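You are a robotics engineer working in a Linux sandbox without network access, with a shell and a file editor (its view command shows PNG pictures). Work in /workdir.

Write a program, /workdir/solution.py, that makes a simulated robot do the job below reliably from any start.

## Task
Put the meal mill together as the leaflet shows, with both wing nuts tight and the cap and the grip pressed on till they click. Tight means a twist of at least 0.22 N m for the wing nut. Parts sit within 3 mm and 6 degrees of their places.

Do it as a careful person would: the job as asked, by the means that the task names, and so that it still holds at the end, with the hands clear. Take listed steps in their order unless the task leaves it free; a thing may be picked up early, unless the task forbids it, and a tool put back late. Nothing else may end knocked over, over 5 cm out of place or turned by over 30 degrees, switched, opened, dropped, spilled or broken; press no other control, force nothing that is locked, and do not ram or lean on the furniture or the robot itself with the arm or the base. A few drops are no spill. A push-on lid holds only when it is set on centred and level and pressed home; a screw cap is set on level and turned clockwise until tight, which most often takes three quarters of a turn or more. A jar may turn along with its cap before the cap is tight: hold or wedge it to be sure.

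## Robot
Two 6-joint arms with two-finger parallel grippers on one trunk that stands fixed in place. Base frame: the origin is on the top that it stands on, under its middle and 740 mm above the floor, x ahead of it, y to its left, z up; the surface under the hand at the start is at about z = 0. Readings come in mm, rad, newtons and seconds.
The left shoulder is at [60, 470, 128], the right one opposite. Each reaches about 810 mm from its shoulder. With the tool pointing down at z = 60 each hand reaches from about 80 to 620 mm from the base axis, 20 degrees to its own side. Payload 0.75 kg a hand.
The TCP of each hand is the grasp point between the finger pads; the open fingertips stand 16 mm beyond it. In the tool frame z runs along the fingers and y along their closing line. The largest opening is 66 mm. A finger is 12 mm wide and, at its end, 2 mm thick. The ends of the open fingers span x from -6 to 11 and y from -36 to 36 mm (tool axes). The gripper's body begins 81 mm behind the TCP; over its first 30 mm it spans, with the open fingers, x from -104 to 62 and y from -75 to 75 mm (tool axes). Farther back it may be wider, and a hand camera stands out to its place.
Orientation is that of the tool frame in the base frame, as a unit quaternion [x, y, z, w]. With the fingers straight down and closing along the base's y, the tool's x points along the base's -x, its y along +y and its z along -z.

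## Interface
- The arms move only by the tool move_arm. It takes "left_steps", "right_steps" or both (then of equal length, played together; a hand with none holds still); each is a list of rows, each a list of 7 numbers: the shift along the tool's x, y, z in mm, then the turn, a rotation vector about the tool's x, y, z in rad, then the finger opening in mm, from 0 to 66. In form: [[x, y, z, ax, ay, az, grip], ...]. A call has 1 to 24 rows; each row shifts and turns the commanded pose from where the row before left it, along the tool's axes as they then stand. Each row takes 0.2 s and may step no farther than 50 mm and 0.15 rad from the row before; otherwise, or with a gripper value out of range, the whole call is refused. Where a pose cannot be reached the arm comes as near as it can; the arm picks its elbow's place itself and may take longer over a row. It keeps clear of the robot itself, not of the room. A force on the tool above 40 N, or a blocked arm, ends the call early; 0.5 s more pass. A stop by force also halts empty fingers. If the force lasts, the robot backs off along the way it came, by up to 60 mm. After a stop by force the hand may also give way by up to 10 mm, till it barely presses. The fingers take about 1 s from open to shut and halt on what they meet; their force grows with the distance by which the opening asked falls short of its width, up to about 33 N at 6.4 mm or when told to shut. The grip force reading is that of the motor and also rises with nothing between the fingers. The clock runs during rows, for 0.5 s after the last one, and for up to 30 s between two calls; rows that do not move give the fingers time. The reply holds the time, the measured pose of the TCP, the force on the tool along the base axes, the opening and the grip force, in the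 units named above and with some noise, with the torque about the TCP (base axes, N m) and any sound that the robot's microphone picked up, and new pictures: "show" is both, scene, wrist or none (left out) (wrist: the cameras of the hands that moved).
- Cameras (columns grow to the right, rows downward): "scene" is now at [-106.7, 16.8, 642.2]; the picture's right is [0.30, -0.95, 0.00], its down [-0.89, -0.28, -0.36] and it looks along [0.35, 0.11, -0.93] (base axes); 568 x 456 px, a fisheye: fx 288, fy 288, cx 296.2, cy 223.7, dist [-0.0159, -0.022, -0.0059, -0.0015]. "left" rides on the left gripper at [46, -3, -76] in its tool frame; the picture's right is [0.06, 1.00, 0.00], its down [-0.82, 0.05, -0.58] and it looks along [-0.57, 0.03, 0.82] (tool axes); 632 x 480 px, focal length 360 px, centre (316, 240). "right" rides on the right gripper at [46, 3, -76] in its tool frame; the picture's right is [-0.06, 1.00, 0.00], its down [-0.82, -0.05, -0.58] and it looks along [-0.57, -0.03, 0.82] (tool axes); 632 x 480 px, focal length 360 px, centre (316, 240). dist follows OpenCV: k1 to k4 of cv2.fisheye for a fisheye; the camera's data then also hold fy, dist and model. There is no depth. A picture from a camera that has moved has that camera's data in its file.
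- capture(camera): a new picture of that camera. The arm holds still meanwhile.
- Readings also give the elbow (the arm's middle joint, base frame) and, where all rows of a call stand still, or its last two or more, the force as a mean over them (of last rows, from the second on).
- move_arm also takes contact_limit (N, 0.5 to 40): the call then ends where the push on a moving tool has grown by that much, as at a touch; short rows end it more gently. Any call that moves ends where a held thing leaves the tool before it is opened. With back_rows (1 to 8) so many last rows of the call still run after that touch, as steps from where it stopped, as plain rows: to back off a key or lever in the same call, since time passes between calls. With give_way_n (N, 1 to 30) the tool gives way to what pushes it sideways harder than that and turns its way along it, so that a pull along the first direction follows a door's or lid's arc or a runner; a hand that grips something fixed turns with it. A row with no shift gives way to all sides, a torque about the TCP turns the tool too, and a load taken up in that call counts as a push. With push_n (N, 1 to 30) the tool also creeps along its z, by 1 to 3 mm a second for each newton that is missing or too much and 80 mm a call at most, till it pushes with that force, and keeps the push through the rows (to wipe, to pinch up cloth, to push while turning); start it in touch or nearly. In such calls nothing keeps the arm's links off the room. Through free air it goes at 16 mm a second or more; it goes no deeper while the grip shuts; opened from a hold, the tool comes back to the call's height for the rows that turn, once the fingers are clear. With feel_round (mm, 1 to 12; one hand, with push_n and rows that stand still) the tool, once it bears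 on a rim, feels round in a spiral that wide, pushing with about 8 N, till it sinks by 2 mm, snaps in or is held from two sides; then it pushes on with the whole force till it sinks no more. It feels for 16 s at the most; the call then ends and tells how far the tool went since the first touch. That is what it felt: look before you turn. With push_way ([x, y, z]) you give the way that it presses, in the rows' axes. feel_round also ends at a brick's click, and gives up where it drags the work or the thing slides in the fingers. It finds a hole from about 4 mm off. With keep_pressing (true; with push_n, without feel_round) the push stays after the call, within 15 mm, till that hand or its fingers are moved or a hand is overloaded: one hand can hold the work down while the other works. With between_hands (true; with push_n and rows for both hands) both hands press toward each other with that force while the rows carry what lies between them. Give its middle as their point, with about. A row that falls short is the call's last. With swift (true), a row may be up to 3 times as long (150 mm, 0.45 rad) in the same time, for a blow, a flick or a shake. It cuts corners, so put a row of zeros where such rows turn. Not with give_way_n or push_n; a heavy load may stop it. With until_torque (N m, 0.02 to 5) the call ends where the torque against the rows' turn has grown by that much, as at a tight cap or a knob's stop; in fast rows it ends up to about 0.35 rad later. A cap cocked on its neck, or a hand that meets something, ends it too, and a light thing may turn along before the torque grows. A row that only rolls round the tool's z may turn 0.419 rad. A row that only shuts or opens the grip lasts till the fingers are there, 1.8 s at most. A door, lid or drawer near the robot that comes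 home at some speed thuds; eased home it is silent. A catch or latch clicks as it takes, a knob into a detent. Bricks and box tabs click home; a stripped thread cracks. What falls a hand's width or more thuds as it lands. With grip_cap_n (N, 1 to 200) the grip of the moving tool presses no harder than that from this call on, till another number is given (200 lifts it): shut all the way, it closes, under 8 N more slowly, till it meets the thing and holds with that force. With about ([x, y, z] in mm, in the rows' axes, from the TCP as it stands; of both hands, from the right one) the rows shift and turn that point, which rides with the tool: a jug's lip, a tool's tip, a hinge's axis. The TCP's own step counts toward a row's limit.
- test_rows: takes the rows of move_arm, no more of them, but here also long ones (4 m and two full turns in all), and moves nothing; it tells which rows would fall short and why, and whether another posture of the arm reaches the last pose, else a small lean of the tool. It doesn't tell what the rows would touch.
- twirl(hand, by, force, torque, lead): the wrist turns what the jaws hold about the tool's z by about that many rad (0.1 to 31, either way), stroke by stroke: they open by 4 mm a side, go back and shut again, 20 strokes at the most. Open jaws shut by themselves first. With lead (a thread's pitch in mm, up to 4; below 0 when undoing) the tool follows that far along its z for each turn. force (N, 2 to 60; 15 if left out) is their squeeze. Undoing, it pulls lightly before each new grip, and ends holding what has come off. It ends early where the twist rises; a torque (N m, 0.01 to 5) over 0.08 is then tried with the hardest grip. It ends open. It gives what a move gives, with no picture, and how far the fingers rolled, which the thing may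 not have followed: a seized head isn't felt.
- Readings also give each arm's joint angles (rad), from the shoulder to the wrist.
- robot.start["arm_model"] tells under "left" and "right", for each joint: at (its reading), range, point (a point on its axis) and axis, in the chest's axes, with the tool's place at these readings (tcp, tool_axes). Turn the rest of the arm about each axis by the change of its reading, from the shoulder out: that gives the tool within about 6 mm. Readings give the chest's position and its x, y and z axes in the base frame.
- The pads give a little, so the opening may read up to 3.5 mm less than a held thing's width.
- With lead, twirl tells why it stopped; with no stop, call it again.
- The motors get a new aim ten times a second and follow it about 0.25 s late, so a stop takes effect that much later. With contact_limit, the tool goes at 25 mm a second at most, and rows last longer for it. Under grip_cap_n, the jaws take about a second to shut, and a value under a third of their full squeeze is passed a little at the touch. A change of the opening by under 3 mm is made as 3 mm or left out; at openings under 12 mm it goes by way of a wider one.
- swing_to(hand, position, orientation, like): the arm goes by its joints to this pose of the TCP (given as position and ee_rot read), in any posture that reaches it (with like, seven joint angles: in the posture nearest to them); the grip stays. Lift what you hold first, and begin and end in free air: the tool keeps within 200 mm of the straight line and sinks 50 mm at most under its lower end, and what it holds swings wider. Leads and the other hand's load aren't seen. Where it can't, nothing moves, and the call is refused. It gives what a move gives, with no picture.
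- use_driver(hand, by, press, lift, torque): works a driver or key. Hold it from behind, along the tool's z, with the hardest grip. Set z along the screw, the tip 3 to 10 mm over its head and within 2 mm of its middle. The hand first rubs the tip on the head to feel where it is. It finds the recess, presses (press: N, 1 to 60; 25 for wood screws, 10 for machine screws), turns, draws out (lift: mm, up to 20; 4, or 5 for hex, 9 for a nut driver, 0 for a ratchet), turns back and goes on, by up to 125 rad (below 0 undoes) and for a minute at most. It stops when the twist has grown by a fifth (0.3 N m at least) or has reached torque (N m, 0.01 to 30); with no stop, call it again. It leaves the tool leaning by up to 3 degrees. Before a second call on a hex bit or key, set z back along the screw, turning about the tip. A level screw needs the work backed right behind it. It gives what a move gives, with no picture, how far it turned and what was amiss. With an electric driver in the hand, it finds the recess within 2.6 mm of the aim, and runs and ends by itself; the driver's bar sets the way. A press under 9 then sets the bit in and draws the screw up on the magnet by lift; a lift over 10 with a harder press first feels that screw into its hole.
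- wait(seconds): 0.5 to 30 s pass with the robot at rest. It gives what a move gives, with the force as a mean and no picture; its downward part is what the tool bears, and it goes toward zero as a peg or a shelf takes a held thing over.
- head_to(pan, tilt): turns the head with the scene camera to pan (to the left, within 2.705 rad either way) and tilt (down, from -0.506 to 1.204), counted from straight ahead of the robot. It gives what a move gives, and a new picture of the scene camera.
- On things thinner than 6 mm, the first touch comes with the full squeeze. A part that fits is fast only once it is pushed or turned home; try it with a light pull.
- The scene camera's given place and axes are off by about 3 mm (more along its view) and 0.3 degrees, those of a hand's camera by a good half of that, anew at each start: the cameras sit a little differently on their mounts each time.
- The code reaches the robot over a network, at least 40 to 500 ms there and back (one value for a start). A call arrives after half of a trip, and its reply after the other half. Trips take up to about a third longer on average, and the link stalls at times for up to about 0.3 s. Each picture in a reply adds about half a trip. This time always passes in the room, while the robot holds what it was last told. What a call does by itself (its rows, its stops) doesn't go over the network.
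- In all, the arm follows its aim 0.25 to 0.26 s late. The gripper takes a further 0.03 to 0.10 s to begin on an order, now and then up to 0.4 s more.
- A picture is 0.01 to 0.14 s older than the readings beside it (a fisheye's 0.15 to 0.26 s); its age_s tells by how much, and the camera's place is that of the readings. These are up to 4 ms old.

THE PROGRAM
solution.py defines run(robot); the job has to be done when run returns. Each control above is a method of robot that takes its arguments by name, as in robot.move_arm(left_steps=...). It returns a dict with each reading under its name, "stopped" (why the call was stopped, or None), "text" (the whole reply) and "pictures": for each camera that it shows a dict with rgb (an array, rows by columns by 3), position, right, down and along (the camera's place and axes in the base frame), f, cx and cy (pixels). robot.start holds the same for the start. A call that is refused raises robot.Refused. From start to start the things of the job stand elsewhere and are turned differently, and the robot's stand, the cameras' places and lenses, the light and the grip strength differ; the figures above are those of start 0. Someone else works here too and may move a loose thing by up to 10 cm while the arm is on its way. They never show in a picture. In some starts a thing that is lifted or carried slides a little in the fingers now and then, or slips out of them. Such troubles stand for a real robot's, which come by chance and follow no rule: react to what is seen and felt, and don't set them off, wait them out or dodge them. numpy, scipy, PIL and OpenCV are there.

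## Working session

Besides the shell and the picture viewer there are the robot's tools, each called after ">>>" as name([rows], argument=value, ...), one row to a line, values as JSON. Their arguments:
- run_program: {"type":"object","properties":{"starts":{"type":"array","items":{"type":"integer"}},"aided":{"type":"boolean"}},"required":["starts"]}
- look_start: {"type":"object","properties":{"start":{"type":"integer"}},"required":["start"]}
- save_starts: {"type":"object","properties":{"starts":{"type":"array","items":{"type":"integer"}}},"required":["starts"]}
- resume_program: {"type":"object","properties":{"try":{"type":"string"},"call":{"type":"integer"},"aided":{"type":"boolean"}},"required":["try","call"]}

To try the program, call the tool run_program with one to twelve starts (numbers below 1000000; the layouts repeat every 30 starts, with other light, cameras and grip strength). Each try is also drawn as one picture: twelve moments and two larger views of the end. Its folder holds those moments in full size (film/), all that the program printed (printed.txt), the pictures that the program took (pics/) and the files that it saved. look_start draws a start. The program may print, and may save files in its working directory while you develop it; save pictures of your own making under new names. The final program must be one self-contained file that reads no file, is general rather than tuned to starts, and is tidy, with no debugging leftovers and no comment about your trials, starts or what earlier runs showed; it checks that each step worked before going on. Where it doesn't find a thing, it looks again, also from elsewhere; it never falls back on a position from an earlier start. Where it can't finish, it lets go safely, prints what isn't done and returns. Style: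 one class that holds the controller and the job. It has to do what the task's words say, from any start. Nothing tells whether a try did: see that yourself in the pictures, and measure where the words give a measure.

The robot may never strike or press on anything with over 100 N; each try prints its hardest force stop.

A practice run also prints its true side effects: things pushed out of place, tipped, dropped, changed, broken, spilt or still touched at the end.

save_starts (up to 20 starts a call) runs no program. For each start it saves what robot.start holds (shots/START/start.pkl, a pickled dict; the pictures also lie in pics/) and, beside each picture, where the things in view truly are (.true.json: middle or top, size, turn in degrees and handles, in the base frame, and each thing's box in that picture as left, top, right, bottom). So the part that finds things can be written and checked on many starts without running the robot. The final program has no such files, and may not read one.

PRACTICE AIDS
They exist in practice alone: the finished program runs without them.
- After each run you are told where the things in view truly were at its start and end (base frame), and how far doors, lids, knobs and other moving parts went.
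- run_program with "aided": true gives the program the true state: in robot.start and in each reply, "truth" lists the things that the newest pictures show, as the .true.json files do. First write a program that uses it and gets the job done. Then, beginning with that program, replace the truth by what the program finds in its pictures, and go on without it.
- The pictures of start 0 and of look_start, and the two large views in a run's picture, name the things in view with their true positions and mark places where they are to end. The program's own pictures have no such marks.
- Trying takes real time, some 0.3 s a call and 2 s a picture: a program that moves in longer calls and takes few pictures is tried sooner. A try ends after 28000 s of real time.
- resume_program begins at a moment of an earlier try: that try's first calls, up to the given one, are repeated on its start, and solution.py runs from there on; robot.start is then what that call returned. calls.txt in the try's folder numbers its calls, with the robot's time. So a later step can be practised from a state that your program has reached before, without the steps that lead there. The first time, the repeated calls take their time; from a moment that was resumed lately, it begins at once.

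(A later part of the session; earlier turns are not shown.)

```bash
cd /workdir && cat src/b_models.py src/a_geo.py
```

```text
# -------------------------------------------------------------------------- the hand

FINGER = ((-30, -15.2, 18.1, 2.8, 19.6), (16, -1.3, 8.5, -0.4, 1.3))      # z, x from, to, y from, to
PINCH = shift(3, 0, 9)
FINGER_ROOT = ((-75, -24, 24, 4, 24), (-44, -27, 27, 3, 24), (-30, -18, 19, 2.8, 20))
HAND_BOXES = ((-22, 22, -76, 76, -108, -75), (20, 66, -13, 13, -92, -66), (-105, -25, -28, 28, -138, -91),
              (-33, 33, -32, 32, -235, -81))


def finger_loft(sections, opening, side=1, grow=0.0):
    return capped(*(rectangle(x0 - grow, x1 + grow,
                              *sorted(side * (opening / 2 + y) for y in (y0 - grow, y1 + grow)),
                              z + grow * (z > 0)) for z, x0, x1, y0, y1 in sections))


def fingers(opening, grow=0.0, sections=FINGER_ROOT[:2] + FINGER):
    return [finger_loft(sections, opening, side, grow) for side in (-1, 1)]


def planes_of(lofts):
    """The bounding planes of each loft's convex hull, as one padded array."""
    planes = [np.unique(ConvexHull(loft.reshape(-1, 3)).equations.round(6), axis=0) for loft in lofts]
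    return np.array([np.resize(p, (max(map(len, planes)), 4)) for p in planes], np.float32)


HAND_BODY = [box(*size) for size in HAND_BOXES]
BODY_PLANES = planes_of(HAND_BODY)
FINGER_PLANES = planes_of([finger_loft(FINGER, 0), finger_loft(FINGER_ROOT, 0)])
HAND_CLOUD = cloud_of(solid(*HAND_BODY, *fingers(FULL_OPENING)), 10)
HAND_SKIN = cloud_of(solid(*HAND_BODY, *fingers(1.0)), 18)
HAND_CORNERS = np.unique(np.concatenate([loft[1:-1].reshape(-1, 3) for loft in (*HAND_BODY, *fingers(1.0))]), axis=0)


def spread(points, opening):
    """Points on the shut hand, as they lie when it is opened."""
    return points + np.outer(points[:, 2] > -60, (0, opening / 2, 0)) * np.sign(points)


def within(points, low, high):
    """The points that lie inside a box."""
    (x, y, z), low, high = points.T, np.float32(low), np.float32(high)
    return points.take(np.flatnonzero((x > low[0]) & (x < high[0]) & (y > low[1]) & (y < high[1])
                                      & (z > low[2]) & (z < high[2])), axis=0)


def gap(points, planes):
    """The least distance, or somewhat less, of any of the points from any of the hulls."""
    if not len(points):
        return np.inf
    flat = planes.reshape(-1, 4)
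    return float((flat[:, :3] @ points.T + flat[:, 3:]).reshape(*planes.shape[:2], -1).max(1).min())


def rod(start, end, radius):
    """The loft of a rod of the robot."""
    axis = unit(np.subtract(end, start))
    u = unit(np.cross(axis, (0.3, 0.5, 0.8)))
    ring = circle(radius, 0, int(radius / 2))[:, :2] @ [u, np.cross(axis, u)]
    return np.linspace(start, end, int(norm(np.subtract(end, start)) / 14) + 2)[:, None] + ring


FEET = solid(rod((-10, 0, -10), (-70, 0, 680), 42), lathe((58, 0), (58, 60), (0, 60)),
             *(lathe((112, 0), (112, 14), (72, 16), (72, 85), (60, 90), (60, 165), (0, 165)) + shoulder * (1, 1, 0)
               for shoulder in SHOULDER.values()))
FEET_CLOUD = cloud_of(FEET, 10)
"""Puts the meal mill together with two arms, by sight and by touch.

Lengths are in mm and angles in rad. A pose is a 4x4 frame in the robot's base frame.
The parts are known as meshes, which are fitted to the edges in the pictures. The arms
are calibrated on the mill's body, so all planning is done in true poses.
"""
from collections import Counter
from contextlib import suppress
from itertools import islice, product
from types import SimpleNamespace as Record

import cv2
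import numpy as np
from numpy import pi, radians
from numpy.linalg import inv, norm
from scipy.ndimage import percentile_filter
from scipy.optimize import least_squares
from scipy.sparse.csgraph import dijkstra
from scipy.spatial import ConvexHull, cKDTree
from scipy.spatial.transform import Rotation

# ---------------------------------------------------------------------------- frames


def spin(axis, angle):
    """The frame, or stack of frames, turned about axis 0, 1 or 2."""
    angle = np.asarray(angle, float)
    out = np.tile(np.eye(4), angle.shape + (1, 1))
    a, b = (axis + 1) % 3, (axis + 2) % 3
    out[..., a, a] = out[..., b, b] = np.cos(angle)
    out[..., b, a], out[..., a, b] = np.sin(angle), -np.sin(angle)
    return out


def rx(angle):
    return spin(0, angle)


def ry(angle):
    return spin(1, angle)


def rz(angle):
    return spin(2, angle)


def shift(x=0.0, y=0.0, z=0.0):
    """The frame, or stack of frames, shifted by x, y and z."""
    offset = np.stack(np.broadcast_arrays(x, y, z), -1)
    out = np.tile(np.eye(4), offset.shape[:-1] + (1, 1))
    out[..., :3, 3] = offset
    return out


def nudge(step):
    """The frame for a shift and a rotation vector."""
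    out = shift(*step[:3])
    out[:3, :3] = Rotation.from_rotvec(step[3:]).as_matrix()
    return out


def step_of(pose):
    """The shift and the rotation vector of a frame or of a stack of frames."""
    turn = Rotation.from_matrix(pose[..., :3, :3]).as_rotvec()
    return np.concatenate([pose[..., :3, 3], turn], -1)


def placed(pose, points):
    return np.asarray(points, float) @ pose[:3, :3].T + pose[:3, 3]


def heading_of(pose):
    """The direction of a frame's x axis, seen from above."""
    return np.arctan2(pose[1, 0], pose[0, 0])


def unit(vectors):
    return vectors / (norm(vectors, axis=-1, keepdims=True) + 1e-12)


def box_corners(points):
    return np.array(list(product(*zip(points.min(0), points.max(0)))))


def between(first, last, count):
    """Poses in even steps along the straight way; the last is included, the first is not."""
    step = step_of(inv(first) @ last)
    return np.array([first @ nudge(step * (i + 1) / count) for i in range(count)])


def pointing(yaw, pitch):
    """The tool's axes with the fingers down, leant towards the heading yaw by pitch."""
    return rz(yaw) @ ry(pi - np.asarray(pitch))


# ------------------------------------------------------------------------------ arms

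SIDE = {'left': -1.0, 'right': 1.0}
OTHER = {'left': 'right', 'right': 'left'}
SHOULDER = {hand: np.array([60.0, -470.0 * side, 128.0]) for hand, side in SIDE.items()}
UPPER_ARM, ELBOW_BEND, FOREARM, HAND_LENGTH = 305.88, 0.19595, 300.0, 199.75
JOINT_LOW = np.array([-2.9, -1.7, 0.5, -2.95, 0.3, -2.95])
JOINT_HIGH = np.array([2.9, 1.16, 2.95, 2.95, 2.13, 2.95])
JOINT_SPARE = 0.06
JOINT_STIFFNESS = np.array([240.0, 240.0, 230.0, 120.0, 120.0, 12.0])
JOINT_FRICTION = np.array([4.0, 9.0, 7.0, 3.0, 3.0, 5.0]) * 1e-3
JOINT_LEVER = np.array([450.0, 450.0, 350.0, 200.0, 200.0, 130.0])
FULL_OPENING = 66.0


def links(hand, joints):
    """The frames of the elbow, the wrist and the tool."""
    side, q = SIDE[hand], np.moveaxis(np.asarray(joints, float), -1, 0)
    elbow = shift(*SHOULDER[hand]) @ rz(side * q[0]) @ ry(q[1] + ELBOW_BEND) @ shift(z=UPPER_ARM)
    wrist = elbow @ ry(q[2] - ELBOW_BEND - pi / 2) @ shift(x=FOREARM)
    tool = wrist @ rx(side * q[3]) @ ry(q[4]) @ rx(side * q[5]) @ ry(pi / 2) @ shift(z=HAND_LENGTH)
    return elbow, wrist, tool


def forward(hand, joints):
    return links(hand, joints)[2]


def backward(hand, pose):
    """The joints for a tool pose or a stack of them; NaN where it is too far."""
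    side = SIDE[hand]
    x, y, z = np.moveaxis(pose[..., :3, 3] - pose[..., :3, 2] * HAND_LENGTH - SHOULDER[hand], -1, 0)
    heading, span = np.arctan2(y, x), np.sqrt(x * x + y * y + z * z)
    with np.errstate(invalid='ignore'):
        inner = np.arccos((UPPER_ARM**2 + span**2 - FOREARM**2) / (2 * UPPER_ARM * span))
        elbow = np.arccos((UPPER_ARM**2 + FOREARM**2 - span**2) / (2 * UPPER_ARM * FOREARM))
    lift, bend = np.arctan2(np.hypot(x, y), z) - inner - ELBOW_BEND, pi - elbow + ELBOW_BEND
    m = ry(pi / 2 - lift - bend) @ rz(-heading) @ pose @ ry(-pi / 2)
    return np.stack([side * heading, lift, bend, side * np.arctan2(m[..., 1, 0], -m[..., 2, 0]),
                     np.arccos(np.clip(m[..., 0, 0], -1, 1)),
                     side * np.arctan2(m[..., 0, 1], m[..., 0, 2])], -1)


def bending(hand, joints, point, force):
    """How far the joints give under a force at a point of the hand."""
    held = placed(inv(forward(hand, joints)), point)
    moved = forward(hand, joints + 1e-4 * np.eye(6)) @ np.append(held, 1)
    return (moved[:, :3] - point) @ force / 0.1 / JOINT_STIFFNESS


def joint_room(joints):
    """How far the joints are from their nearest limit; negative where there is no solution."""
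    return np.nan_to_num(np.minimum(joints - JOINT_LOW, JOINT_HIGH - joints).min(-1), nan=-1.0)


def reading_pose(reply, hand):
    pose = shift(*reply[hand + '_position'])
    pose[:3, :3] = Rotation.from_quat(reply[hand + '_ee_rot']).as_matrix()
    return pose


# ---------------------------------------------------------------------------- meshes
# A loft is a stack of closed rings of points, an array of rings by points by 3.


def circle(radius, z, count=24):
    angle = np.arange(count) * 2 * pi / count
    radius *= 1 + (pi / count) ** 2 / 3
    return np.c_[radius * np.cos(angle), radius * np.sin(angle), np.full(count, float(z))]


def square(width, z, count=24):
    ring = circle(1.0, z, count)
    ring[:, :2] *= width / 2 / abs(ring[:, :2]).max(1, keepdims=True)
    return ring


def lathe(*profile, count=24):
    """A turned shape, from (radius, z) pairs or ready rings, going out, up and in again."""
    return np.array([circle(*ring, count) if len(ring) == 2 else ring for ring in profile])


def capped(*rings):
    ends = [np.broadcast_to(ring.mean(0), ring.shape) for ring in (rings[0], rings[-1])]
    return np.array([ends[0], *rings, ends[1]])


def rectangle(x0, x1, y0, y1, z):
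    return np.array([(x0, y0, z), (x1, y0, z), (x1, y1, z), (x0, y1, z)], float)


def prism(corners, z0, z1):
    return capped(*(np.c_[corners, np.full(len(corners), float(z))] for z in (z0, z1)))


def box(x0, x1, y0, y1, z0, z1):
    return capped(rectangle(x0, x1, y0, y1, z0), rectangle(x0, x1, y0, y1, z1))


def octagon(x0, x1, y0, y1, z, cut):
    return np.array([(x0 + cut, y0, z), (x1 - cut, y0, z), (x1, y0 + cut, z), (x1, y1 - cut, z),
                     (x1 - cut, y1, z), (x0 + cut, y1, z), (x0, y1 - cut, z), (x0, y0 + cut, z)], float)


def soft_box(x0, x1, y0, y1, z0, z1, cut):
    """A box with rounded edges."""
    return capped(*(octagon(x0 + inset, x1 - inset, y0 + inset, y1 - inset, z, cut - 0.6 * inset)
                    for inset, z in ((cut, z0), (0, z0 + cut), (0, z1 - cut), (cut, z1))))


def mouth(ring, x=0.0, y=0.0):
    """The rim of a hole in an upward face."""
    top = ring + (x, y, 0.01)
    return np.array([top - (0, 0, 0.2), top, np.broadcast_to(top.mean(0), top.shape)])


def both_ways(*lofts):
    return [placed(rz(angle), loft) for loft in lofts for angle in (0, pi)]


def solid(*lofts):
    """The mesh of some lofts: corners, triangles, and edges with their two faces' normals."""
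    corners, triangles, edges, normals, start = [], [], [], [], 0
    for loft in lofts:
        index = start + np.arange(loft[..., 0].size).reshape(loft.shape[:2])
        beside, next_point = np.roll(index, -1, 1), np.roll(loft, -1, 1)
        faces = unit(np.cross(next_point[1:] - loft[:-1], loft[1:] - next_point[:-1]))
        triangles += [np.dstack([index[:-1], beside[:-1], beside[1:]]),
                      np.dstack([index[:-1], beside[1:], index[1:]])]
        edges += [np.dstack([index[:-1], index[1:]]), np.dstack([index[1:-1], beside[1:-1]])]
        normals += [np.stack([np.roll(faces, 1, 1), faces], 2), np.stack([faces[:-1], faces[1:]], 2)]
        if np.allclose(loft[0], loft[-1]):
            edges.append(np.c_[index[0], beside[0]])
            normals.append(np.stack([faces[-1], faces[0]], 1))
        corners.append(loft.reshape(-1, 3))
        start += index.size
    corners = np.concatenate(corners)
    triangles = np.concatenate([t.reshape(-1, 3) for t in triangles])
    edges = np.concatenate([e.reshape(-1, 2) for e in edges])
    normals = np.concatenate([n.reshape(-1, 2, 3) for n in normals])
    a, b, c = corners[triangles.T]
    flatness = (normals[:, 0] * normals[:, 1]).sum(1)
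    keep = ((norm(corners[edges[:, 0]] - corners[edges[:, 1]], axis=1) > 1e-6)
            & (flatness < 0.99999) & (norm(normals, axis=2).min(1) > 0.5))
    return Record(corners=corners, triangles=triangles[norm(np.cross(b - a, c - a), axis=1) > 1e-6],
                  edges=edges[keep], normals=normals[keep], sharp=flatness[keep] < 0.65)


def joined(things):
    """Some things as one, with the pose of the first."""
    parts = [(inv(things[0].pose) @ thing.pose, thing.kind.mesh) for thing in things]
    starts = np.cumsum([0] + [len(mesh.corners) for _, mesh in parts])
    columns = zip(*((placed(pose, mesh.corners), mesh.triangles + start, mesh.edges + start,
                     mesh.normals @ pose[:3, :3].T, mesh.sharp) for (pose, mesh), start in zip(parts, starts)))
    mesh = Record(**dict(zip(('corners', 'triangles', 'edges', 'normals', 'sharp'), map(np.concatenate, columns))))
    return Record(kind=Record(mesh=mesh, paint=None, colour=None), pose=things[0].pose)


def cloud_of(mesh, spacing=4.0):
    """Points spread evenly over a mesh."""
    points = []
    for triangle in mesh.corners[mesh.triangles]:
        count = int(norm(triangle - triangle[[1, 2, 0]], axis=1).max() / spacing) + 1
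        u, v = np.array(np.triu_indices(count + 1)) / count
        points.append(np.c_[u, v - u, 1 - v] @ triangle)
    points = np.concatenate(points)
    return points[np.unique(np.round(points / spacing), axis=0, return_index=True)[1]]
```

```bash
cd /workdir && cat src/d_job.py src/f_plan.py
```

```text
# --------------------------------------------------------------------------- the job

DOWN = np.array([0.0, 0.0, -1.0])
ROOM_HIGH = np.array([395.0, 740.0, 2000.0])
WORK_AREA = np.array(list(product(range(-320, 321, 40), range(-500, 501, 40), [10])), float)
SHELVES = {'mill': (74, 84, 8.0), 'block': (35, 55, 26.0), 'board': (50, 50, 12.0), 'rest': (28, 51, 12.0)}
KEEP_OUT_RADIUS, KEEP_OUT_TOP = 120.0, 93.0
SLACK = 1.0
BRIDGE_TOP = 194.7
THREAD_PITCH = 1.25
SNUG_TURN = 5.75 * 2 * pi
FORK_PLAY = 0.73
ROLL_RANGE = 2.8
DROOP = shift(12) @ ry(radians(6.5)) @ shift(-12)


def stage(name, base, seat, gates, entry=None, way=DOWN, drop=2.0, order=None, nose=(0, 0, 0), click=0.0, slew=0.0,
          beyond=0.0, rest=np.eye(4)):
    """One part's place in the frame of its base, and the way in.

    Gates are the distances before the seat at which its nose has to find a close fit, and
    entry is where it is still clear of everything. Where it sticks, it is turned to and fro
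    by slew. It may be let go drop mm before the seat, or is led against a stop by aiming
    beyond it, or has to be pressed for its last click mm. Once let go, it moves by rest.
    """
    return Record(name=name, base=base, seat=seat, gates=gates, entry=entry or gates[0] + 24, way=np.array(way),
                  drop=drop, order=order or KINDS[name].order, nose=nose, click=click, slew=slew, beyond=beyond,
                  rest=rest)


STAGES = [
    stage('pan', 'mill', shift(-18.5, 0, 8.5) @ rz(-pi / 2), (89,), 104, (1.0, 0, 0), 0, nose=(0, 45, 34), beyond=6),
    stage('shaft', 'mill', shift(z=52), (22,), 57, nose=(0, 0, 38)),
    stage('cone burr', 'shaft', shift(z=28), (168, 138, 68), drop=20, slew=0.2),
    stage('worm', 'shaft', shift(z=62), (134, 104, 34), drop=12, slew=0.2),
    stage('ring burr', 'mill', shift(z=80) @ rz(pi / 2), (15,), 195, drop=6, slew=0.06),
    stage('hopper', 'mill', shift(z=99), (50, 10), 176, nose=(0, 0, 66), slew=0.02),
    stage('spacer', 'mill', shift(0, POST, 164.7), (43.5,)),
    stage('spacer', 'mill', shift(0, -POST, 164.7), (43.5,)),
    stage('bridge', 'mill', shift(z=184.7), (63.5, 23.5), slew=0.02),
    stage('bush', 'shaft', shift(z=132.7), (63.5, 33.5, 10)),
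    stage('wing nut', 'mill', shift(0, POST, 202.5), (5.5,), 30, drop=0.5, order=ROUND, beyond=2.5),
    stage('wing nut', 'mill', shift(0, -POST, 202.5), (5.5,), 30, drop=0.5, order=ROUND, beyond=2.5),
    stage('setting ring', 'shaft', shift(z=154.7), (41.5, 11.5)),
    stage('crank', 'shaft', shift(z=168.7), (27.5, 14.5), order=4, slew=0.14, rest=DROOP),
    stage('grip', 'crank', shift(CRANK_ARM, 0, 14), (31,), drop=0, click=5),
    stage('cap', 'shaft', shift(z=184), (12,), drop=0, click=4),
]
CRANK_STAGE = STAGES[-3]


def is_tight(twists):
    """Whether the twists read in small steps, in N m, show a tight nut. Some 0.1 N m of each is the wrist's friction."""
    return max(twists, default=0) > 0.5 or sum(twist > 0.38 for twist in twists) > 16


class Assembler:
    """Controls both arms and does the job."""

    def __init__(self, robot):
        self.robot = robot
        self.random = np.random.default_rng(0)
        self.things = []
        self.sightings = []
        self.misses = []
        self.failures = []
        self.doubts = Counter()
        self.clicked = False
        self.jolted = False
        self.table_colour = {}
        self.mill = None
        self.floor = 215.0
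        self.arms = {}
        for hand in SIDE:
            read = reading_pose(robot.start, hand)
            lens = inv(read) @ camera_pose(robot.start['pictures'][hand])
            self.arms[hand] = Record(
                given_lens=lens, lens=lens, base=np.eye(4), offsets=np.zeros(6), mount=np.eye(4), trim=np.eye(4),
                aim=read, trust=0, joints=backward(hand, read), goal=None, stance=None, later=[],
                way=np.zeros(6), lag=np.zeros(6), borne=np.zeros(6), view=None, move=None,
                order=FULL_OPENING, opening=robot.start[hand + '_opening'], load=None, held=None, width=0.0,
                rest=backward(hand, shift(250, -450 * SIDE[hand], 330) @ pointing(0.3 * SIDE[hand], 0)))

    # ------------------------------------------------------------------------ moving

    def pose_at(self, hand, joints=None):
        """The true pose of the tool at these joint readings, or at the present ones."""
        arm = self.arms[hand]
        joints = arm.joints if joints is None else joints
        return arm.base @ forward(hand, joints + arm.offsets) @ arm.mount @ arm.trim

    def joints_for(self, hand, pose):
        arm = self.arms[hand]
        return backward(hand, inv(arm.base) @ pose @ inv(arm.mount @ arm.trim)) - arm.offsets

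    def listen(self, reply):
        heard = reply.get('heard') or ''
        self.clicked |= 'click' in heard or 'snap' in heard
        self.jolted |= 'thud' in heard
        return reply

    def note(self, reply):
        """Takes in the readings of a reply."""
        self.reply = self.listen(reply)
        for hand, arm in self.arms.items():
            joints = backward(hand, reading_pose(reply, hand))
            arm.joints = np.where(np.isnan(joints), arm.joints, joints)
            arm.opening = reply[hand + '_opening']
            if arm.load is not None:
                arm.load.pose = self.pose_at(hand) @ arm.held

    def send(self, hand, aims, **options):
        """Commands a row for each aim. Returns whether all of them were carried out."""
        arm, poses = self.arms[hand], [self.arms[hand].aim]
        for aim in aims:
            step = step_of(inv(poses[-1]) @ aim)
            poses += list(between(poses[-1], aim, int(max(norm(step[:3]) / 49, norm(step[3:]) / 0.148)) + 1))
        for first in range(0, len(poses) - 1, 24):
            batch = np.array(poses[first:first + 25])
            rows = [[*step, float(arm.order)] for step in step_of(inv(batch[:-1]) @ batch[1:]).tolist()]
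            reply = self.robot.move_arm(**{hand + '_steps': rows}, **options)
            self.note(reply)
            short = reply['stopped'] or 'as far as the arm can' in reply['text']
            arm.aim, arm.trust = batch[-1], 0 if short else arm.trust - len(rows)
            if reply['stopped']:
                # From a stop till its next swing, the robot makes up for the arm's sag by itself.
                arm.aim, arm.borne = reading_pose(reply, hand), arm.borne + arm.lag
                arm.lag, arm.way = np.zeros((2, 6))
            if arm.load is not None and ('left the tool' in reply['text'] or arm.opening < arm.width / 2 - 2):
                name, arm.load = arm.load.name, None
                raise InterruptedError(f'the {name} has slipped out of the {hand} hand')
            if short:
                return False
        return True

    def regain(self, hand):
        """Makes the arm's commanded pose a known one, by a swing to where it stands.

        It is trusted for some hundred rows, in which their small errors add up.
        """
        arm = self.arms[hand]
        lag = np.clip(arm.lag + arm.borne, -0.015, 0.015)
        joints = np.clip(arm.joints + lag, JOINT_LOW - JOINT_SPARE, JOINT_HIGH + JOINT_SPARE)
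        aim = forward(hand, joints)
        with suppress(self.robot.Refused):
            self.note(self.robot.swing_to(hand=hand, position=aim[:3, 3].tolist(), like=np.insert(joints, 2, 0).tolist(),
                                          orientation=Rotation.from_matrix(aim[:3, :3]).as_quat().tolist()))
            arm.aim, arm.trust, arm.lag = aim, 500, lag
            arm.borne, arm.way = np.zeros((2, 6))

    def follow(self, hand, path, touching=False, onward=False, **options):
        """Leads the joints along a path, allowing for their sag and for their friction.

        An onward path begins where the last one was to end, so a push is kept up.
        """
        arm, aims = self.arms[hand], []
        last, run = arm.goal if onward else arm.joints, np.zeros(6)
        for joints in path:
            change, last = joints - last, joints
            arm.way = np.clip(arm.way + change / 0.002, -1, 1)
            run = np.where(run * change < 0, 0, run) + change
            aims.append(joints + arm.lag + JOINT_FRICTION * arm.way)
        aims = np.clip(aims, JOINT_LOW - JOINT_SPARE - 0.02, JOINT_HIGH + JOINT_SPARE)
        done = self.send(hand, forward(hand, aims), **options)
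        arm.goal = last if done else arm.joints
        if done and not touching:
            arm.lag = np.clip(arm.lag + 0.8 * (abs(run) > 0.005) * (last - arm.joints), -0.05, 0.05)
        return done

    def straight(self, hand, pose, pace=10.0, **options):
        """Moves the tool along a straight line, by about pace mm a row."""
        start = self.pose_at(hand, self.arms[hand].goal if options.get('onward') else None)
        step = step_of(inv(start) @ pose)
        count = int(max(norm(step[:3]), 200 * norm(step[3:])) / pace) + 1
        path = self.joints_for(hand, between(start, pose, count))
        path = path[np.cumsum(joint_room(path) < -JOINT_SPARE) == 0]
        return len(path) > 0 and self.follow(hand, path, **options) and len(path) == count

    def error_from(self, hand, pose, way=DOWN):
        """How far the tool is from a pose; an error along way counts half."""
        error = step_of(inv(pose) @ self.pose_at(hand))
        offset = pose[:3, :3] @ error[:3]
        return max(norm(np.cross(offset, way)), abs(offset @ way) / 2, norm(error[3:]) * 45)

    def settle(self, hand, pose, way=DOWN, back=7.0, tolerance=0.6, tries=5):
        """Brings the tool exactly to a pose, with all joints arriving as if it went on along way."""
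        goal = self.joints_for(hand, pose)
        before = self.joints_for(hand, shift(*(-back * way)) @ pose)
        if min(joint_room(goal), joint_room(before)) < -JOINT_SPARE:
            return np.inf
        before -= 0.007 * np.where(goal > before, 1, -1)
        arm, error = self.arms[hand], np.inf
        for _ in range(tries):
            lead, lag, last = int(norm((before - arm.joints) * JOINT_LEVER) / 15) + 2, arm.lag, error
            self.follow(hand, [*np.linspace(arm.joints, before, lead)[1:], before, *np.linspace(before, goal, 6)[1:]])
            error = self.error_from(hand, pose, way)
            if error > max(2.5, 0.8 * last):
                arm.lag = lag
                break
            if error < tolerance:
                break
        return error

    def open_to(self, hand, opening, **options):
        arm = self.arms[hand]
        arm.order = float(np.clip(opening, 0, FULL_OPENING))
        self.send(hand, [arm.aim] * 2, **options)

    def fixtures(self, without=()):
        """Points on all that stands still."""
        clouds = [placed(t.pose, t.kind.cloud) for t in self.things if not any(t is w for w in without)]
        return np.concatenate([*clouds, FEET_CLOUD]).astype(np.float32)

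    def arm_rods(self, hand, joints):
        elbow, wrist, _ = (frame[:3, 3] for frame in links(hand, joints + self.arms[hand].offsets))
        return rod(elbow, wrist, 36), rod(SHOULDER[hand], elbow, 45)

    def arm_cloud(self, hand, joints):
        rods = [loft.reshape(-1, 3) for loft in self.arm_rods(hand, joints)]
        return np.concatenate([placed(self.pose_at(hand, joints), HAND_CLOUD), *rods]).astype(np.float32)

    def arm_mesh(self, hand):
        arm, tool = self.arms[hand], self.pose_at(hand)
        return solid(*(placed(tool, loft) for loft in (*fingers(arm.opening, 1.5), *HAND_BODY)),
                     *(loft[[0, -1]] for loft in self.arm_rods(hand, arm.joints)))

    def obstacles(self, hand):
        """Points on all that this hand could hit."""
        other = OTHER[hand]
        return np.r_[self.fixtures([self.arms[hand].load]), self.arm_cloud(other, self.arms[other].joints)]

    def clearance(self, hand, joints, points, opening=None, floor=0.0, enough=40.0, laden=True):
        """The least gap between the arm, at these joints, and the points, the table or the walls."""
        arm = self.arms[hand]
        opening = arm.order if opening is None else opening
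        elbow, wrist, tool = links(hand, joints + arm.offsets)
        elbow, wrist, tool = elbow[:3, 3], wrist[:3, 3], arm.base @ tool @ arm.mount
        corners = placed(tool, spread(HAND_CORNERS, opening))
        laden = laden and arm.load is not None
        if laden:
            load = box_corners(arm.load.kind.mesh.corners)
            corners = np.r_[corners, placed(tool @ arm.held, load)]
        reach = np.r_[corners, [wrist, elbow]] - self.mill.pose[:3, 3]
        gaps = [enough, corners[:, 2].min() - max(floor, self.floor), (ROOM_HIGH - reach).min()]
        if norm((corners - SHOULDER[hand])[:, :2], axis=1).min() < KEEP_OUT_RADIUS + enough + 25:
            # The robot keeps the hand, as it reads it, out of a cylinder round the arm's foot.
            skin = placed(forward(hand, joints), spread(HAND_SKIN, opening))
            gaps.append(np.maximum(norm((skin - SHOULDER[hand])[:, :2], axis=1) - KEEP_OUT_RADIUS,
                                   skin[:, 2] - KEEP_OUT_TOP).min())
        near = within(points, corners.min(0) - enough, corners.max(0) + enough)
        if laden:
            inside = placed(inv(tool @ arm.held), near)
            gaps.append(np.maximum(load.min(0) - inside, inside - load.max(0)).max(1).min(initial=enough))
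        near = ((near - tool[:3, 3]) @ tool[:3, :3]).astype(np.float32)
        gaps.append(gap(within(near, (-107 - enough, -999, -999), (68 + enough, 999, enough - 64)), BODY_PLANES) - 2)
        near[:, 1] = abs(near[:, 1]) - opening / 2
        gaps.append(gap(within(near, np.array([-27, 0, -75]) - enough, np.array([27, 24, 16]) + enough), FINGER_PLANES))
        for start, end, radius in ((wrist, elbow, 40), (elbow, 0.6 * elbow + 0.4 * SHOULDER[hand], 44)):
            near = within(points, np.minimum(start, end) - radius - enough, np.maximum(start, end) + radius + enough)
            near = near - start
            share = np.clip(near @ (end - start) / norm(end - start) ** 2, 0, 1)
            gaps.append(norm(near - share[:, None] * (end - start), axis=1).min(initial=99) - radius)
        return min(gaps)

    def route(self, hand, goal, margin):
        """Joint positions by which the arm gets to goal without touching anything, if there are any."""
        arm, points = self.arms[hand], self.obstacles(hand)
        ends = np.array([arm.joints, goal])
        end_gaps = np.array([self.clearance(hand, q, points, enough=margin + 3) for q in ends])
        end_spots = forward(hand, ends)[:, :3, 3]

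        def free(joints):
            away = norm(end_spots - forward(hand, joints)[:3, 3], axis=1)
            need = min(margin, (end_gaps - 3 + 0.12 * away).min())
            return self.clearance(hand, joints, points, enough=margin) >= need

        nodes = [arm.rest]
        for end in ends:
            pose = self.pose_at(hand, end)
            nodes += [self.joints_for(hand, shift(z=rise) @ pose @ shift(z=-back))
                      for rise, back in ((25, 0), (60, 0), (130, 0), (0, 40), (40, 70))]
            nodes += [end - (0, lift, bend, 0, 0, 0)
                      for lift, bend in ((0.15, 0), (0.35, 0), (0.7, 0), (0.6, -0.4), (0.2, 0.5))]
        for extra in (0, 25, 60, 120):
            mixes = self.random.uniform(size=(extra, 6))
            nodes += list(ends[0] * mixes + ends[1] * (1 - mixes) - (0, 0.4, 0, 0, 0, 0)
                          + self.random.normal(size=(extra, 6)) * 0.35)
            nodes = [q for q in nodes if joint_room(q) > 0 and free(q)]
            graph = np.array([*ends, *nodes])
            lengths = norm((graph[:, None] - graph) * JOINT_LEVER, axis=2) + 30
            tested = set()
            while True:
                total, before = dijkstra(lengths, indices=1, return_predecessors=True)
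                if np.isinf(total[0]):
                    break
                chain = [0]
                while chain[-1] != 1:
                    chain.append(before[chain[-1]])
                for a, b in zip(chain, chain[1:]):
                    if (a, b) not in tested:
                        tested.add((a, b))
                        steps = np.linspace(graph[a], graph[b], int(lengths[a, b] / 20) + 2)[1:-1]
                        if not all(free(q) for q in self.random.permutation(steps)):
                            lengths[a, b] = lengths[b, a] = 0
                            break
                else:
                    return list(graph[chain])
        return []

    def travel(self, hand, goal, margin=25.0):
        """Takes the arm through free air to the joint position goal."""
        if joint_room(goal) < -JOINT_SPARE:
            return False
        if self.arms[hand].trust <= 0:
            self.regain(hand)
        route = self.route(hand, goal, margin) or self.route(hand, goal, margin / 2.5)
        path = []
        for first, last in zip(route, route[1:]):
            count = int(norm((last - first) * JOINT_LEVER) / 32) + 3
            path += [first + (last - first) * (1 - np.cos(pi * (i + 1) / count)) / 2 for i in range(count)]
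        self.arms[hand].trim = np.eye(4)
        return bool(path) and self.follow(hand, path)

    def park(self, hand):
        arm = self.arms[hand]
        if abs(arm.joints - arm.rest).max() > 0.1:
            self.travel(hand, arm.rest)

    # ---------------------------------------------------------------------- planning

    def named(self, name):
        return self.all_named(name)[0]

    def seat_of(self, step):
        return self.named(step.base).pose @ step.seat

    def way_of(self, step):
        return self.named(step.base).pose[:3, :3] @ step.way

    def pan_corridor(self):
        """Points on the table in front of the mill, where the pan has to pass."""
        return placed(self.mill.pose, list(product(range(-190, -50, 5), range(-30, 31, 5), [10])))

    def free_places(self, thing):
        """Some poses on the table, well apart, in which a part could be set down."""
        kind, spots = thing.kind, placed(self.mill.pose, WORK_AREA)
        spots = spots[(spots[:, 0] > 80) & (spots[:, 0] < 560) & (abs(WORK_AREA[:, 1]) < 440)]
        points = np.concatenate([self.fixtures([thing]), *placed(self.mill.pose, [circle(r, 0, 60) for r in (60, 115)])])
        if not self.is_seated('pan'):
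            points = np.r_[points, self.pan_corridor(), self.pan_corridor() - (30, 0, 0)]
        near = cKDTree(points[points[:, 2] < 260, :2])
        room = near.query(spots[:, :2])[0]
        merit = np.where(room > 30, room.clip(0, 90 + kind.radius) - 0.12 * abs(spots[:, 1]), -np.inf)
        steady = [rest for rest in kind.rests if rest[2, 2] > -0.9 and (kind.order != 2 or abs(rest[2, 0]) < 0.99)]
        places = []
        for _ in range(12):
            if merit.max() > -np.inf:
                spot = spots[merit.argmax()]
                merit[norm(spots - spot, axis=1) < 100] = -np.inf
                places += [pose for pose in resting_poses(kind, *spot[:2], step=30, rests=steady)
                           if near.query(placed(pose, kind.cloud[::5])[:, :2])[0].min() > 20]
        return places

    def first_costs(self, hand, tools, grips, rise):
        """The least that grips at these tool poses can cost: by reach, lean and the table alone."""
        costs = np.full(tools.shape[:-2], np.inf)
        lowest = (tools[..., 2, :3] @ HAND_CORNERS.T.astype(tools.dtype)).min(-1) + tools[..., 2, 3]
        widths = np.array([grip.width for grip in grips])[:, None]
        slant = abs(tools[..., 2, 1])
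        fine = (lowest - slant * (widths / 2 + 7) > 1.2) & (slant < 0.5) & (tools[..., 2, 2] < 0.2)
        room = np.minimum(joint_room(self.joints_for(hand, tools[fine])),
                          joint_room(self.joints_for(hand, shift(*rise) @ tools[fine])))
        costs[fine] = np.where(room > 0.02, 0.03 / (room.clip(0, 1) + 0.05), np.inf)
        return costs + 2 * slant * (widths > 5) + np.array([grip.cost for grip in grips])[:, None] / 2

    def least_gap(self, hand, poses, points, opening):
        """The least clearance at some tool poses; the test ends at the first one that fails."""
        least = 12.0
        for joints in self.joints_for(hand, np.array(poses)):
            if joint_room(joints) < -0.02:
                return 0.0
            least = min(least, self.clearance(hand, joints, points, opening, enough=least, laden=False))
            if least < 1.2:
                return 0.0
        return least

    def table_cost(self, hand, kind, pose, grip, points):
        """What the lack of room adds to the cost of a grip on a part that rests at this pose."""
        tool, opening = pose @ grip.pose, min(FULL_OPENING, grip.width + 14)
        poses = [tool @ shift(z=-back) for back in (0, 20, grip.run_up)]
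        least = self.least_gap(hand, poses, np.r_[points, placed(pose, kind.cloud).astype(np.float32)], opening)
        least = min(least, self.least_gap(hand, [shift(z=35) @ tool], points, grip.width))
        return 2.5 / least if least > 1.2 else np.inf

    def seat_cost(self, hand, step, seat, grip, points):
        """The same for a part on its way to the seat; also how far before it to let go."""
        way, best = self.way_of(step), (np.inf, 0.0)
        for drop in np.linspace(0, step.drop, int(step.drop / 4) + 2):
            pose = shift(*(-drop * way)) @ seat
            tool = pose @ grip.pose
            least = self.least_gap(hand, [tool @ shift(z=-back) for back in (0, 20, grip.run_up - 15)], points,
                                   min(FULL_OPENING, grip.width + 9))
            if least > 1.2:
                best = min(best, (2.5 / least + drop / 15, drop))
            if least > 5:
                break
        if best[0] < np.inf:
            poses = [shift(*(-ahead * way)) @ seat @ grip.pose
                     for ahead in np.linspace(step.entry, best[1], int(step.entry / 25) + 2)[:-1]]
            least = self.least_gap(hand, poses, points, grip.width)
            best = (best[0] + 2.5 / least if least > 1.2 else np.inf, best[1])
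        return best

    def plan(self, thing, step=None, without=()):
        """The first of the cheapest moves that bring a part to its seat, or just to a free spot.

        On its way the part may be set down on the table, to turn it or to change hands.
        """
        kind, grips, hands = thing.kind, thing.kind.grips, list(SIDE)
        points = self.fixtures([thing, *without])
        poses = np.array([grip.pose for grip in grips])[:, None]
        turns = rz(np.arange(kind.order) * 2 * pi / kind.order)
        places = [thing.pose, *self.free_places(thing)]
        # costs[place, hand, grip, turn] start as lower bounds, and are made true where they matter.
        costs = np.array([[self.first_costs(hand, place @ turns @ poses, grips, (0, 0, 35)) for hand in hands]
                          + np.array(0.8 * (place[2, 2] < 0.9)) for place in places])
        costs += np.array([[1.5 * sum(failure == (hand, id(grip)) for failure in self.failures) for grip in grips]
                           for hand in hands])[..., None]
        tables = Record(costs=costs, least=costs.min(-1), known=np.zeros(costs.shape, bool))
        if step:
            seats = self.seat_of(step) @ rz(np.arange(step.order) * 2 * pi / step.order)
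            costs = np.array([self.first_costs(hand, seats @ poses, grips, -step.entry * self.way_of(step))
                              for hand in hands]) + self.seat_bias(step, seats, poses)
            goals = Record(costs=costs, least=costs.min(-1), known=np.zeros(costs.shape, bool))
            drops = np.zeros(costs.shape)
        # How a square hole is turned can't be seen while its part lies on its side.
        keyed = step and step.name in ('cone burr', 'worm')
        blind = np.array([np.inf if keyed and place[2, 2] < 0.9 else 0.0 for place in places])[:, None, None]
        for count in range(4000):
            # values[n][place, hand, grip] is the cost still to come for a part just taken up, with n more stops.
            values = [blind + (goals.least if step else tables.least[1:].min(0, initial=np.inf))]
            stops = []
            for _ in range(3 if step else 0):
                onward = (tables.least + values[-1])[1:].min((1, 2), initial=np.inf)
                stops.append(tables.least[1:] + onward[:, None, None] + 2.5)
                values.append(np.minimum(values[0], stops[-1].min(0, initial=np.inf)))
            place, chain = 0, []
            for level in range(len(values) - 1, -1, -1):
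                total = tables.least[place] + values[level][place]
                h, g = np.unravel_index(total.argmin(), total.shape)
                if np.isinf(total[h, g]):
                    return None
                chain.append((place, h, g, tables.costs[place, h, g].argmin()))
                if step and values[level][place, h, g] == values[0][place, h, g]:
                    chain.append((h, g, goals.costs[h, g].argmin()))
                    break
                place = 1 + (stops[level - 1] if step else tables.least[1:])[:, h, g].argmin()
                chain.append((place, h, g, tables.costs[place, h, g].argmin()))
            unknown = [at for at in chain if not (tables if len(at) == 4 else goals).known[at]]
            for at in unknown:
                (h, g, k), book = at[-3:], tables if len(at) == 4 else goals
                if book is tables:
                    extra = self.table_cost(hands[h], kind, places[at[0]] @ turns[k], grips[g], points)
                else:
                    extra, drops[at] = self.seat_cost(hands[h], step, seats[k], grips[g], points)
                book.costs[at] += max(extra - (0.4 if book is tables else 0.8) - count / 250, -0.1)
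                book.known[at], book.least[at[:-1]] = True, book.costs[at[:-1]].min()
            if not unknown:
                (_, h, g, k), end = chain[:2]
                final = len(end) == 3
                return Record(hand=hands[h], grip=grips[g], turn=turns[k], final=final, moves=len(chain) // 2,
                              goal=inv(self.seat_of(step)) @ seats[end[-1]] if final
                              else places[end[0]] @ turns[end[-1]], drop=drops[end] if final else 0.0)
        return None

    def seat_bias(self, step, seats, poses):
        """What a stage adds to the cost of each grip and turn at its seat."""
        if step.name == 'crank':
            return np.where(seats[:, :3, 0] @ self.mill.pose[:3, 1] < -0.7, 0.0, np.inf)
        if step.name == 'pan':
            return np.where(poses[..., 1, 3] < -25, 0.0, np.inf)
        return np.where(abs(poses[..., 2, 1]) < 0.6, 0.0, np.inf)

    def loose_parts(self, but=None):
        return [thing for thing in self.things if thing.kind.grips and not thing.seated and thing is not but]

    def blocker(self, thing, step):
        """The loose part that leaves no room to move this one, if there is such a part."""
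        near = cKDTree(placed(thing.pose, thing.kind.cloud))
        if step and step.name == 'pan':
            near = cKDTree(np.r_[near.data, self.pan_corridor()])
        others = sorted(self.loose_parts(thing), key=lambda t: near.query(placed(t.pose, t.kind.cloud))[0].min())
        if self.plan(thing, step, others):
            return next(t for i, t in enumerate(others) if self.plan(thing, step, others[:i + 1]))
        return None

    def can_pick(self, thing, points):
        """Whether some hand could take a part up among these points."""
        kind = thing.kind
        poses = thing.pose @ rz(np.arange(kind.order) * 2 * pi / kind.order)
        for hand in SIDE:
            costs = self.first_costs(hand, poses @ np.array([grip.pose for grip in kind.grips])[:, None], kind.grips,
                                     (0, 0, 35))
            if any(self.table_cost(hand, kind, poses[k], kind.grips[g], points) < np.inf
                   for g, k in zip(*np.nonzero(costs < np.inf))):
                return True
        return False

    def misplaced(self):
        """The loose parts that lie in the pan's way, or that the growing mill would put out of reach."""
        corridor, points = cKDTree(self.pan_corridor()[:, :2]), self.fixtures(self.loose_parts())
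        seats, found = {'mill': self.mill.pose}, []
        for step in STAGES:
            for thing in self.all_named(step.name) * (step.name not in seats and step.name != 'pan'):
                if not thing.seated and (corridor.query(placed(thing.pose, thing.kind.cloud)[:, :2])[0].min() < 8
                                         or not self.can_pick(thing, points)):
                    found.append(thing)
            seats[step.name] = seats[step.base] @ step.seat
            points = np.r_[points, placed(seats[step.name], KINDS[step.name].cloud).astype(np.float32)]
        return found
```

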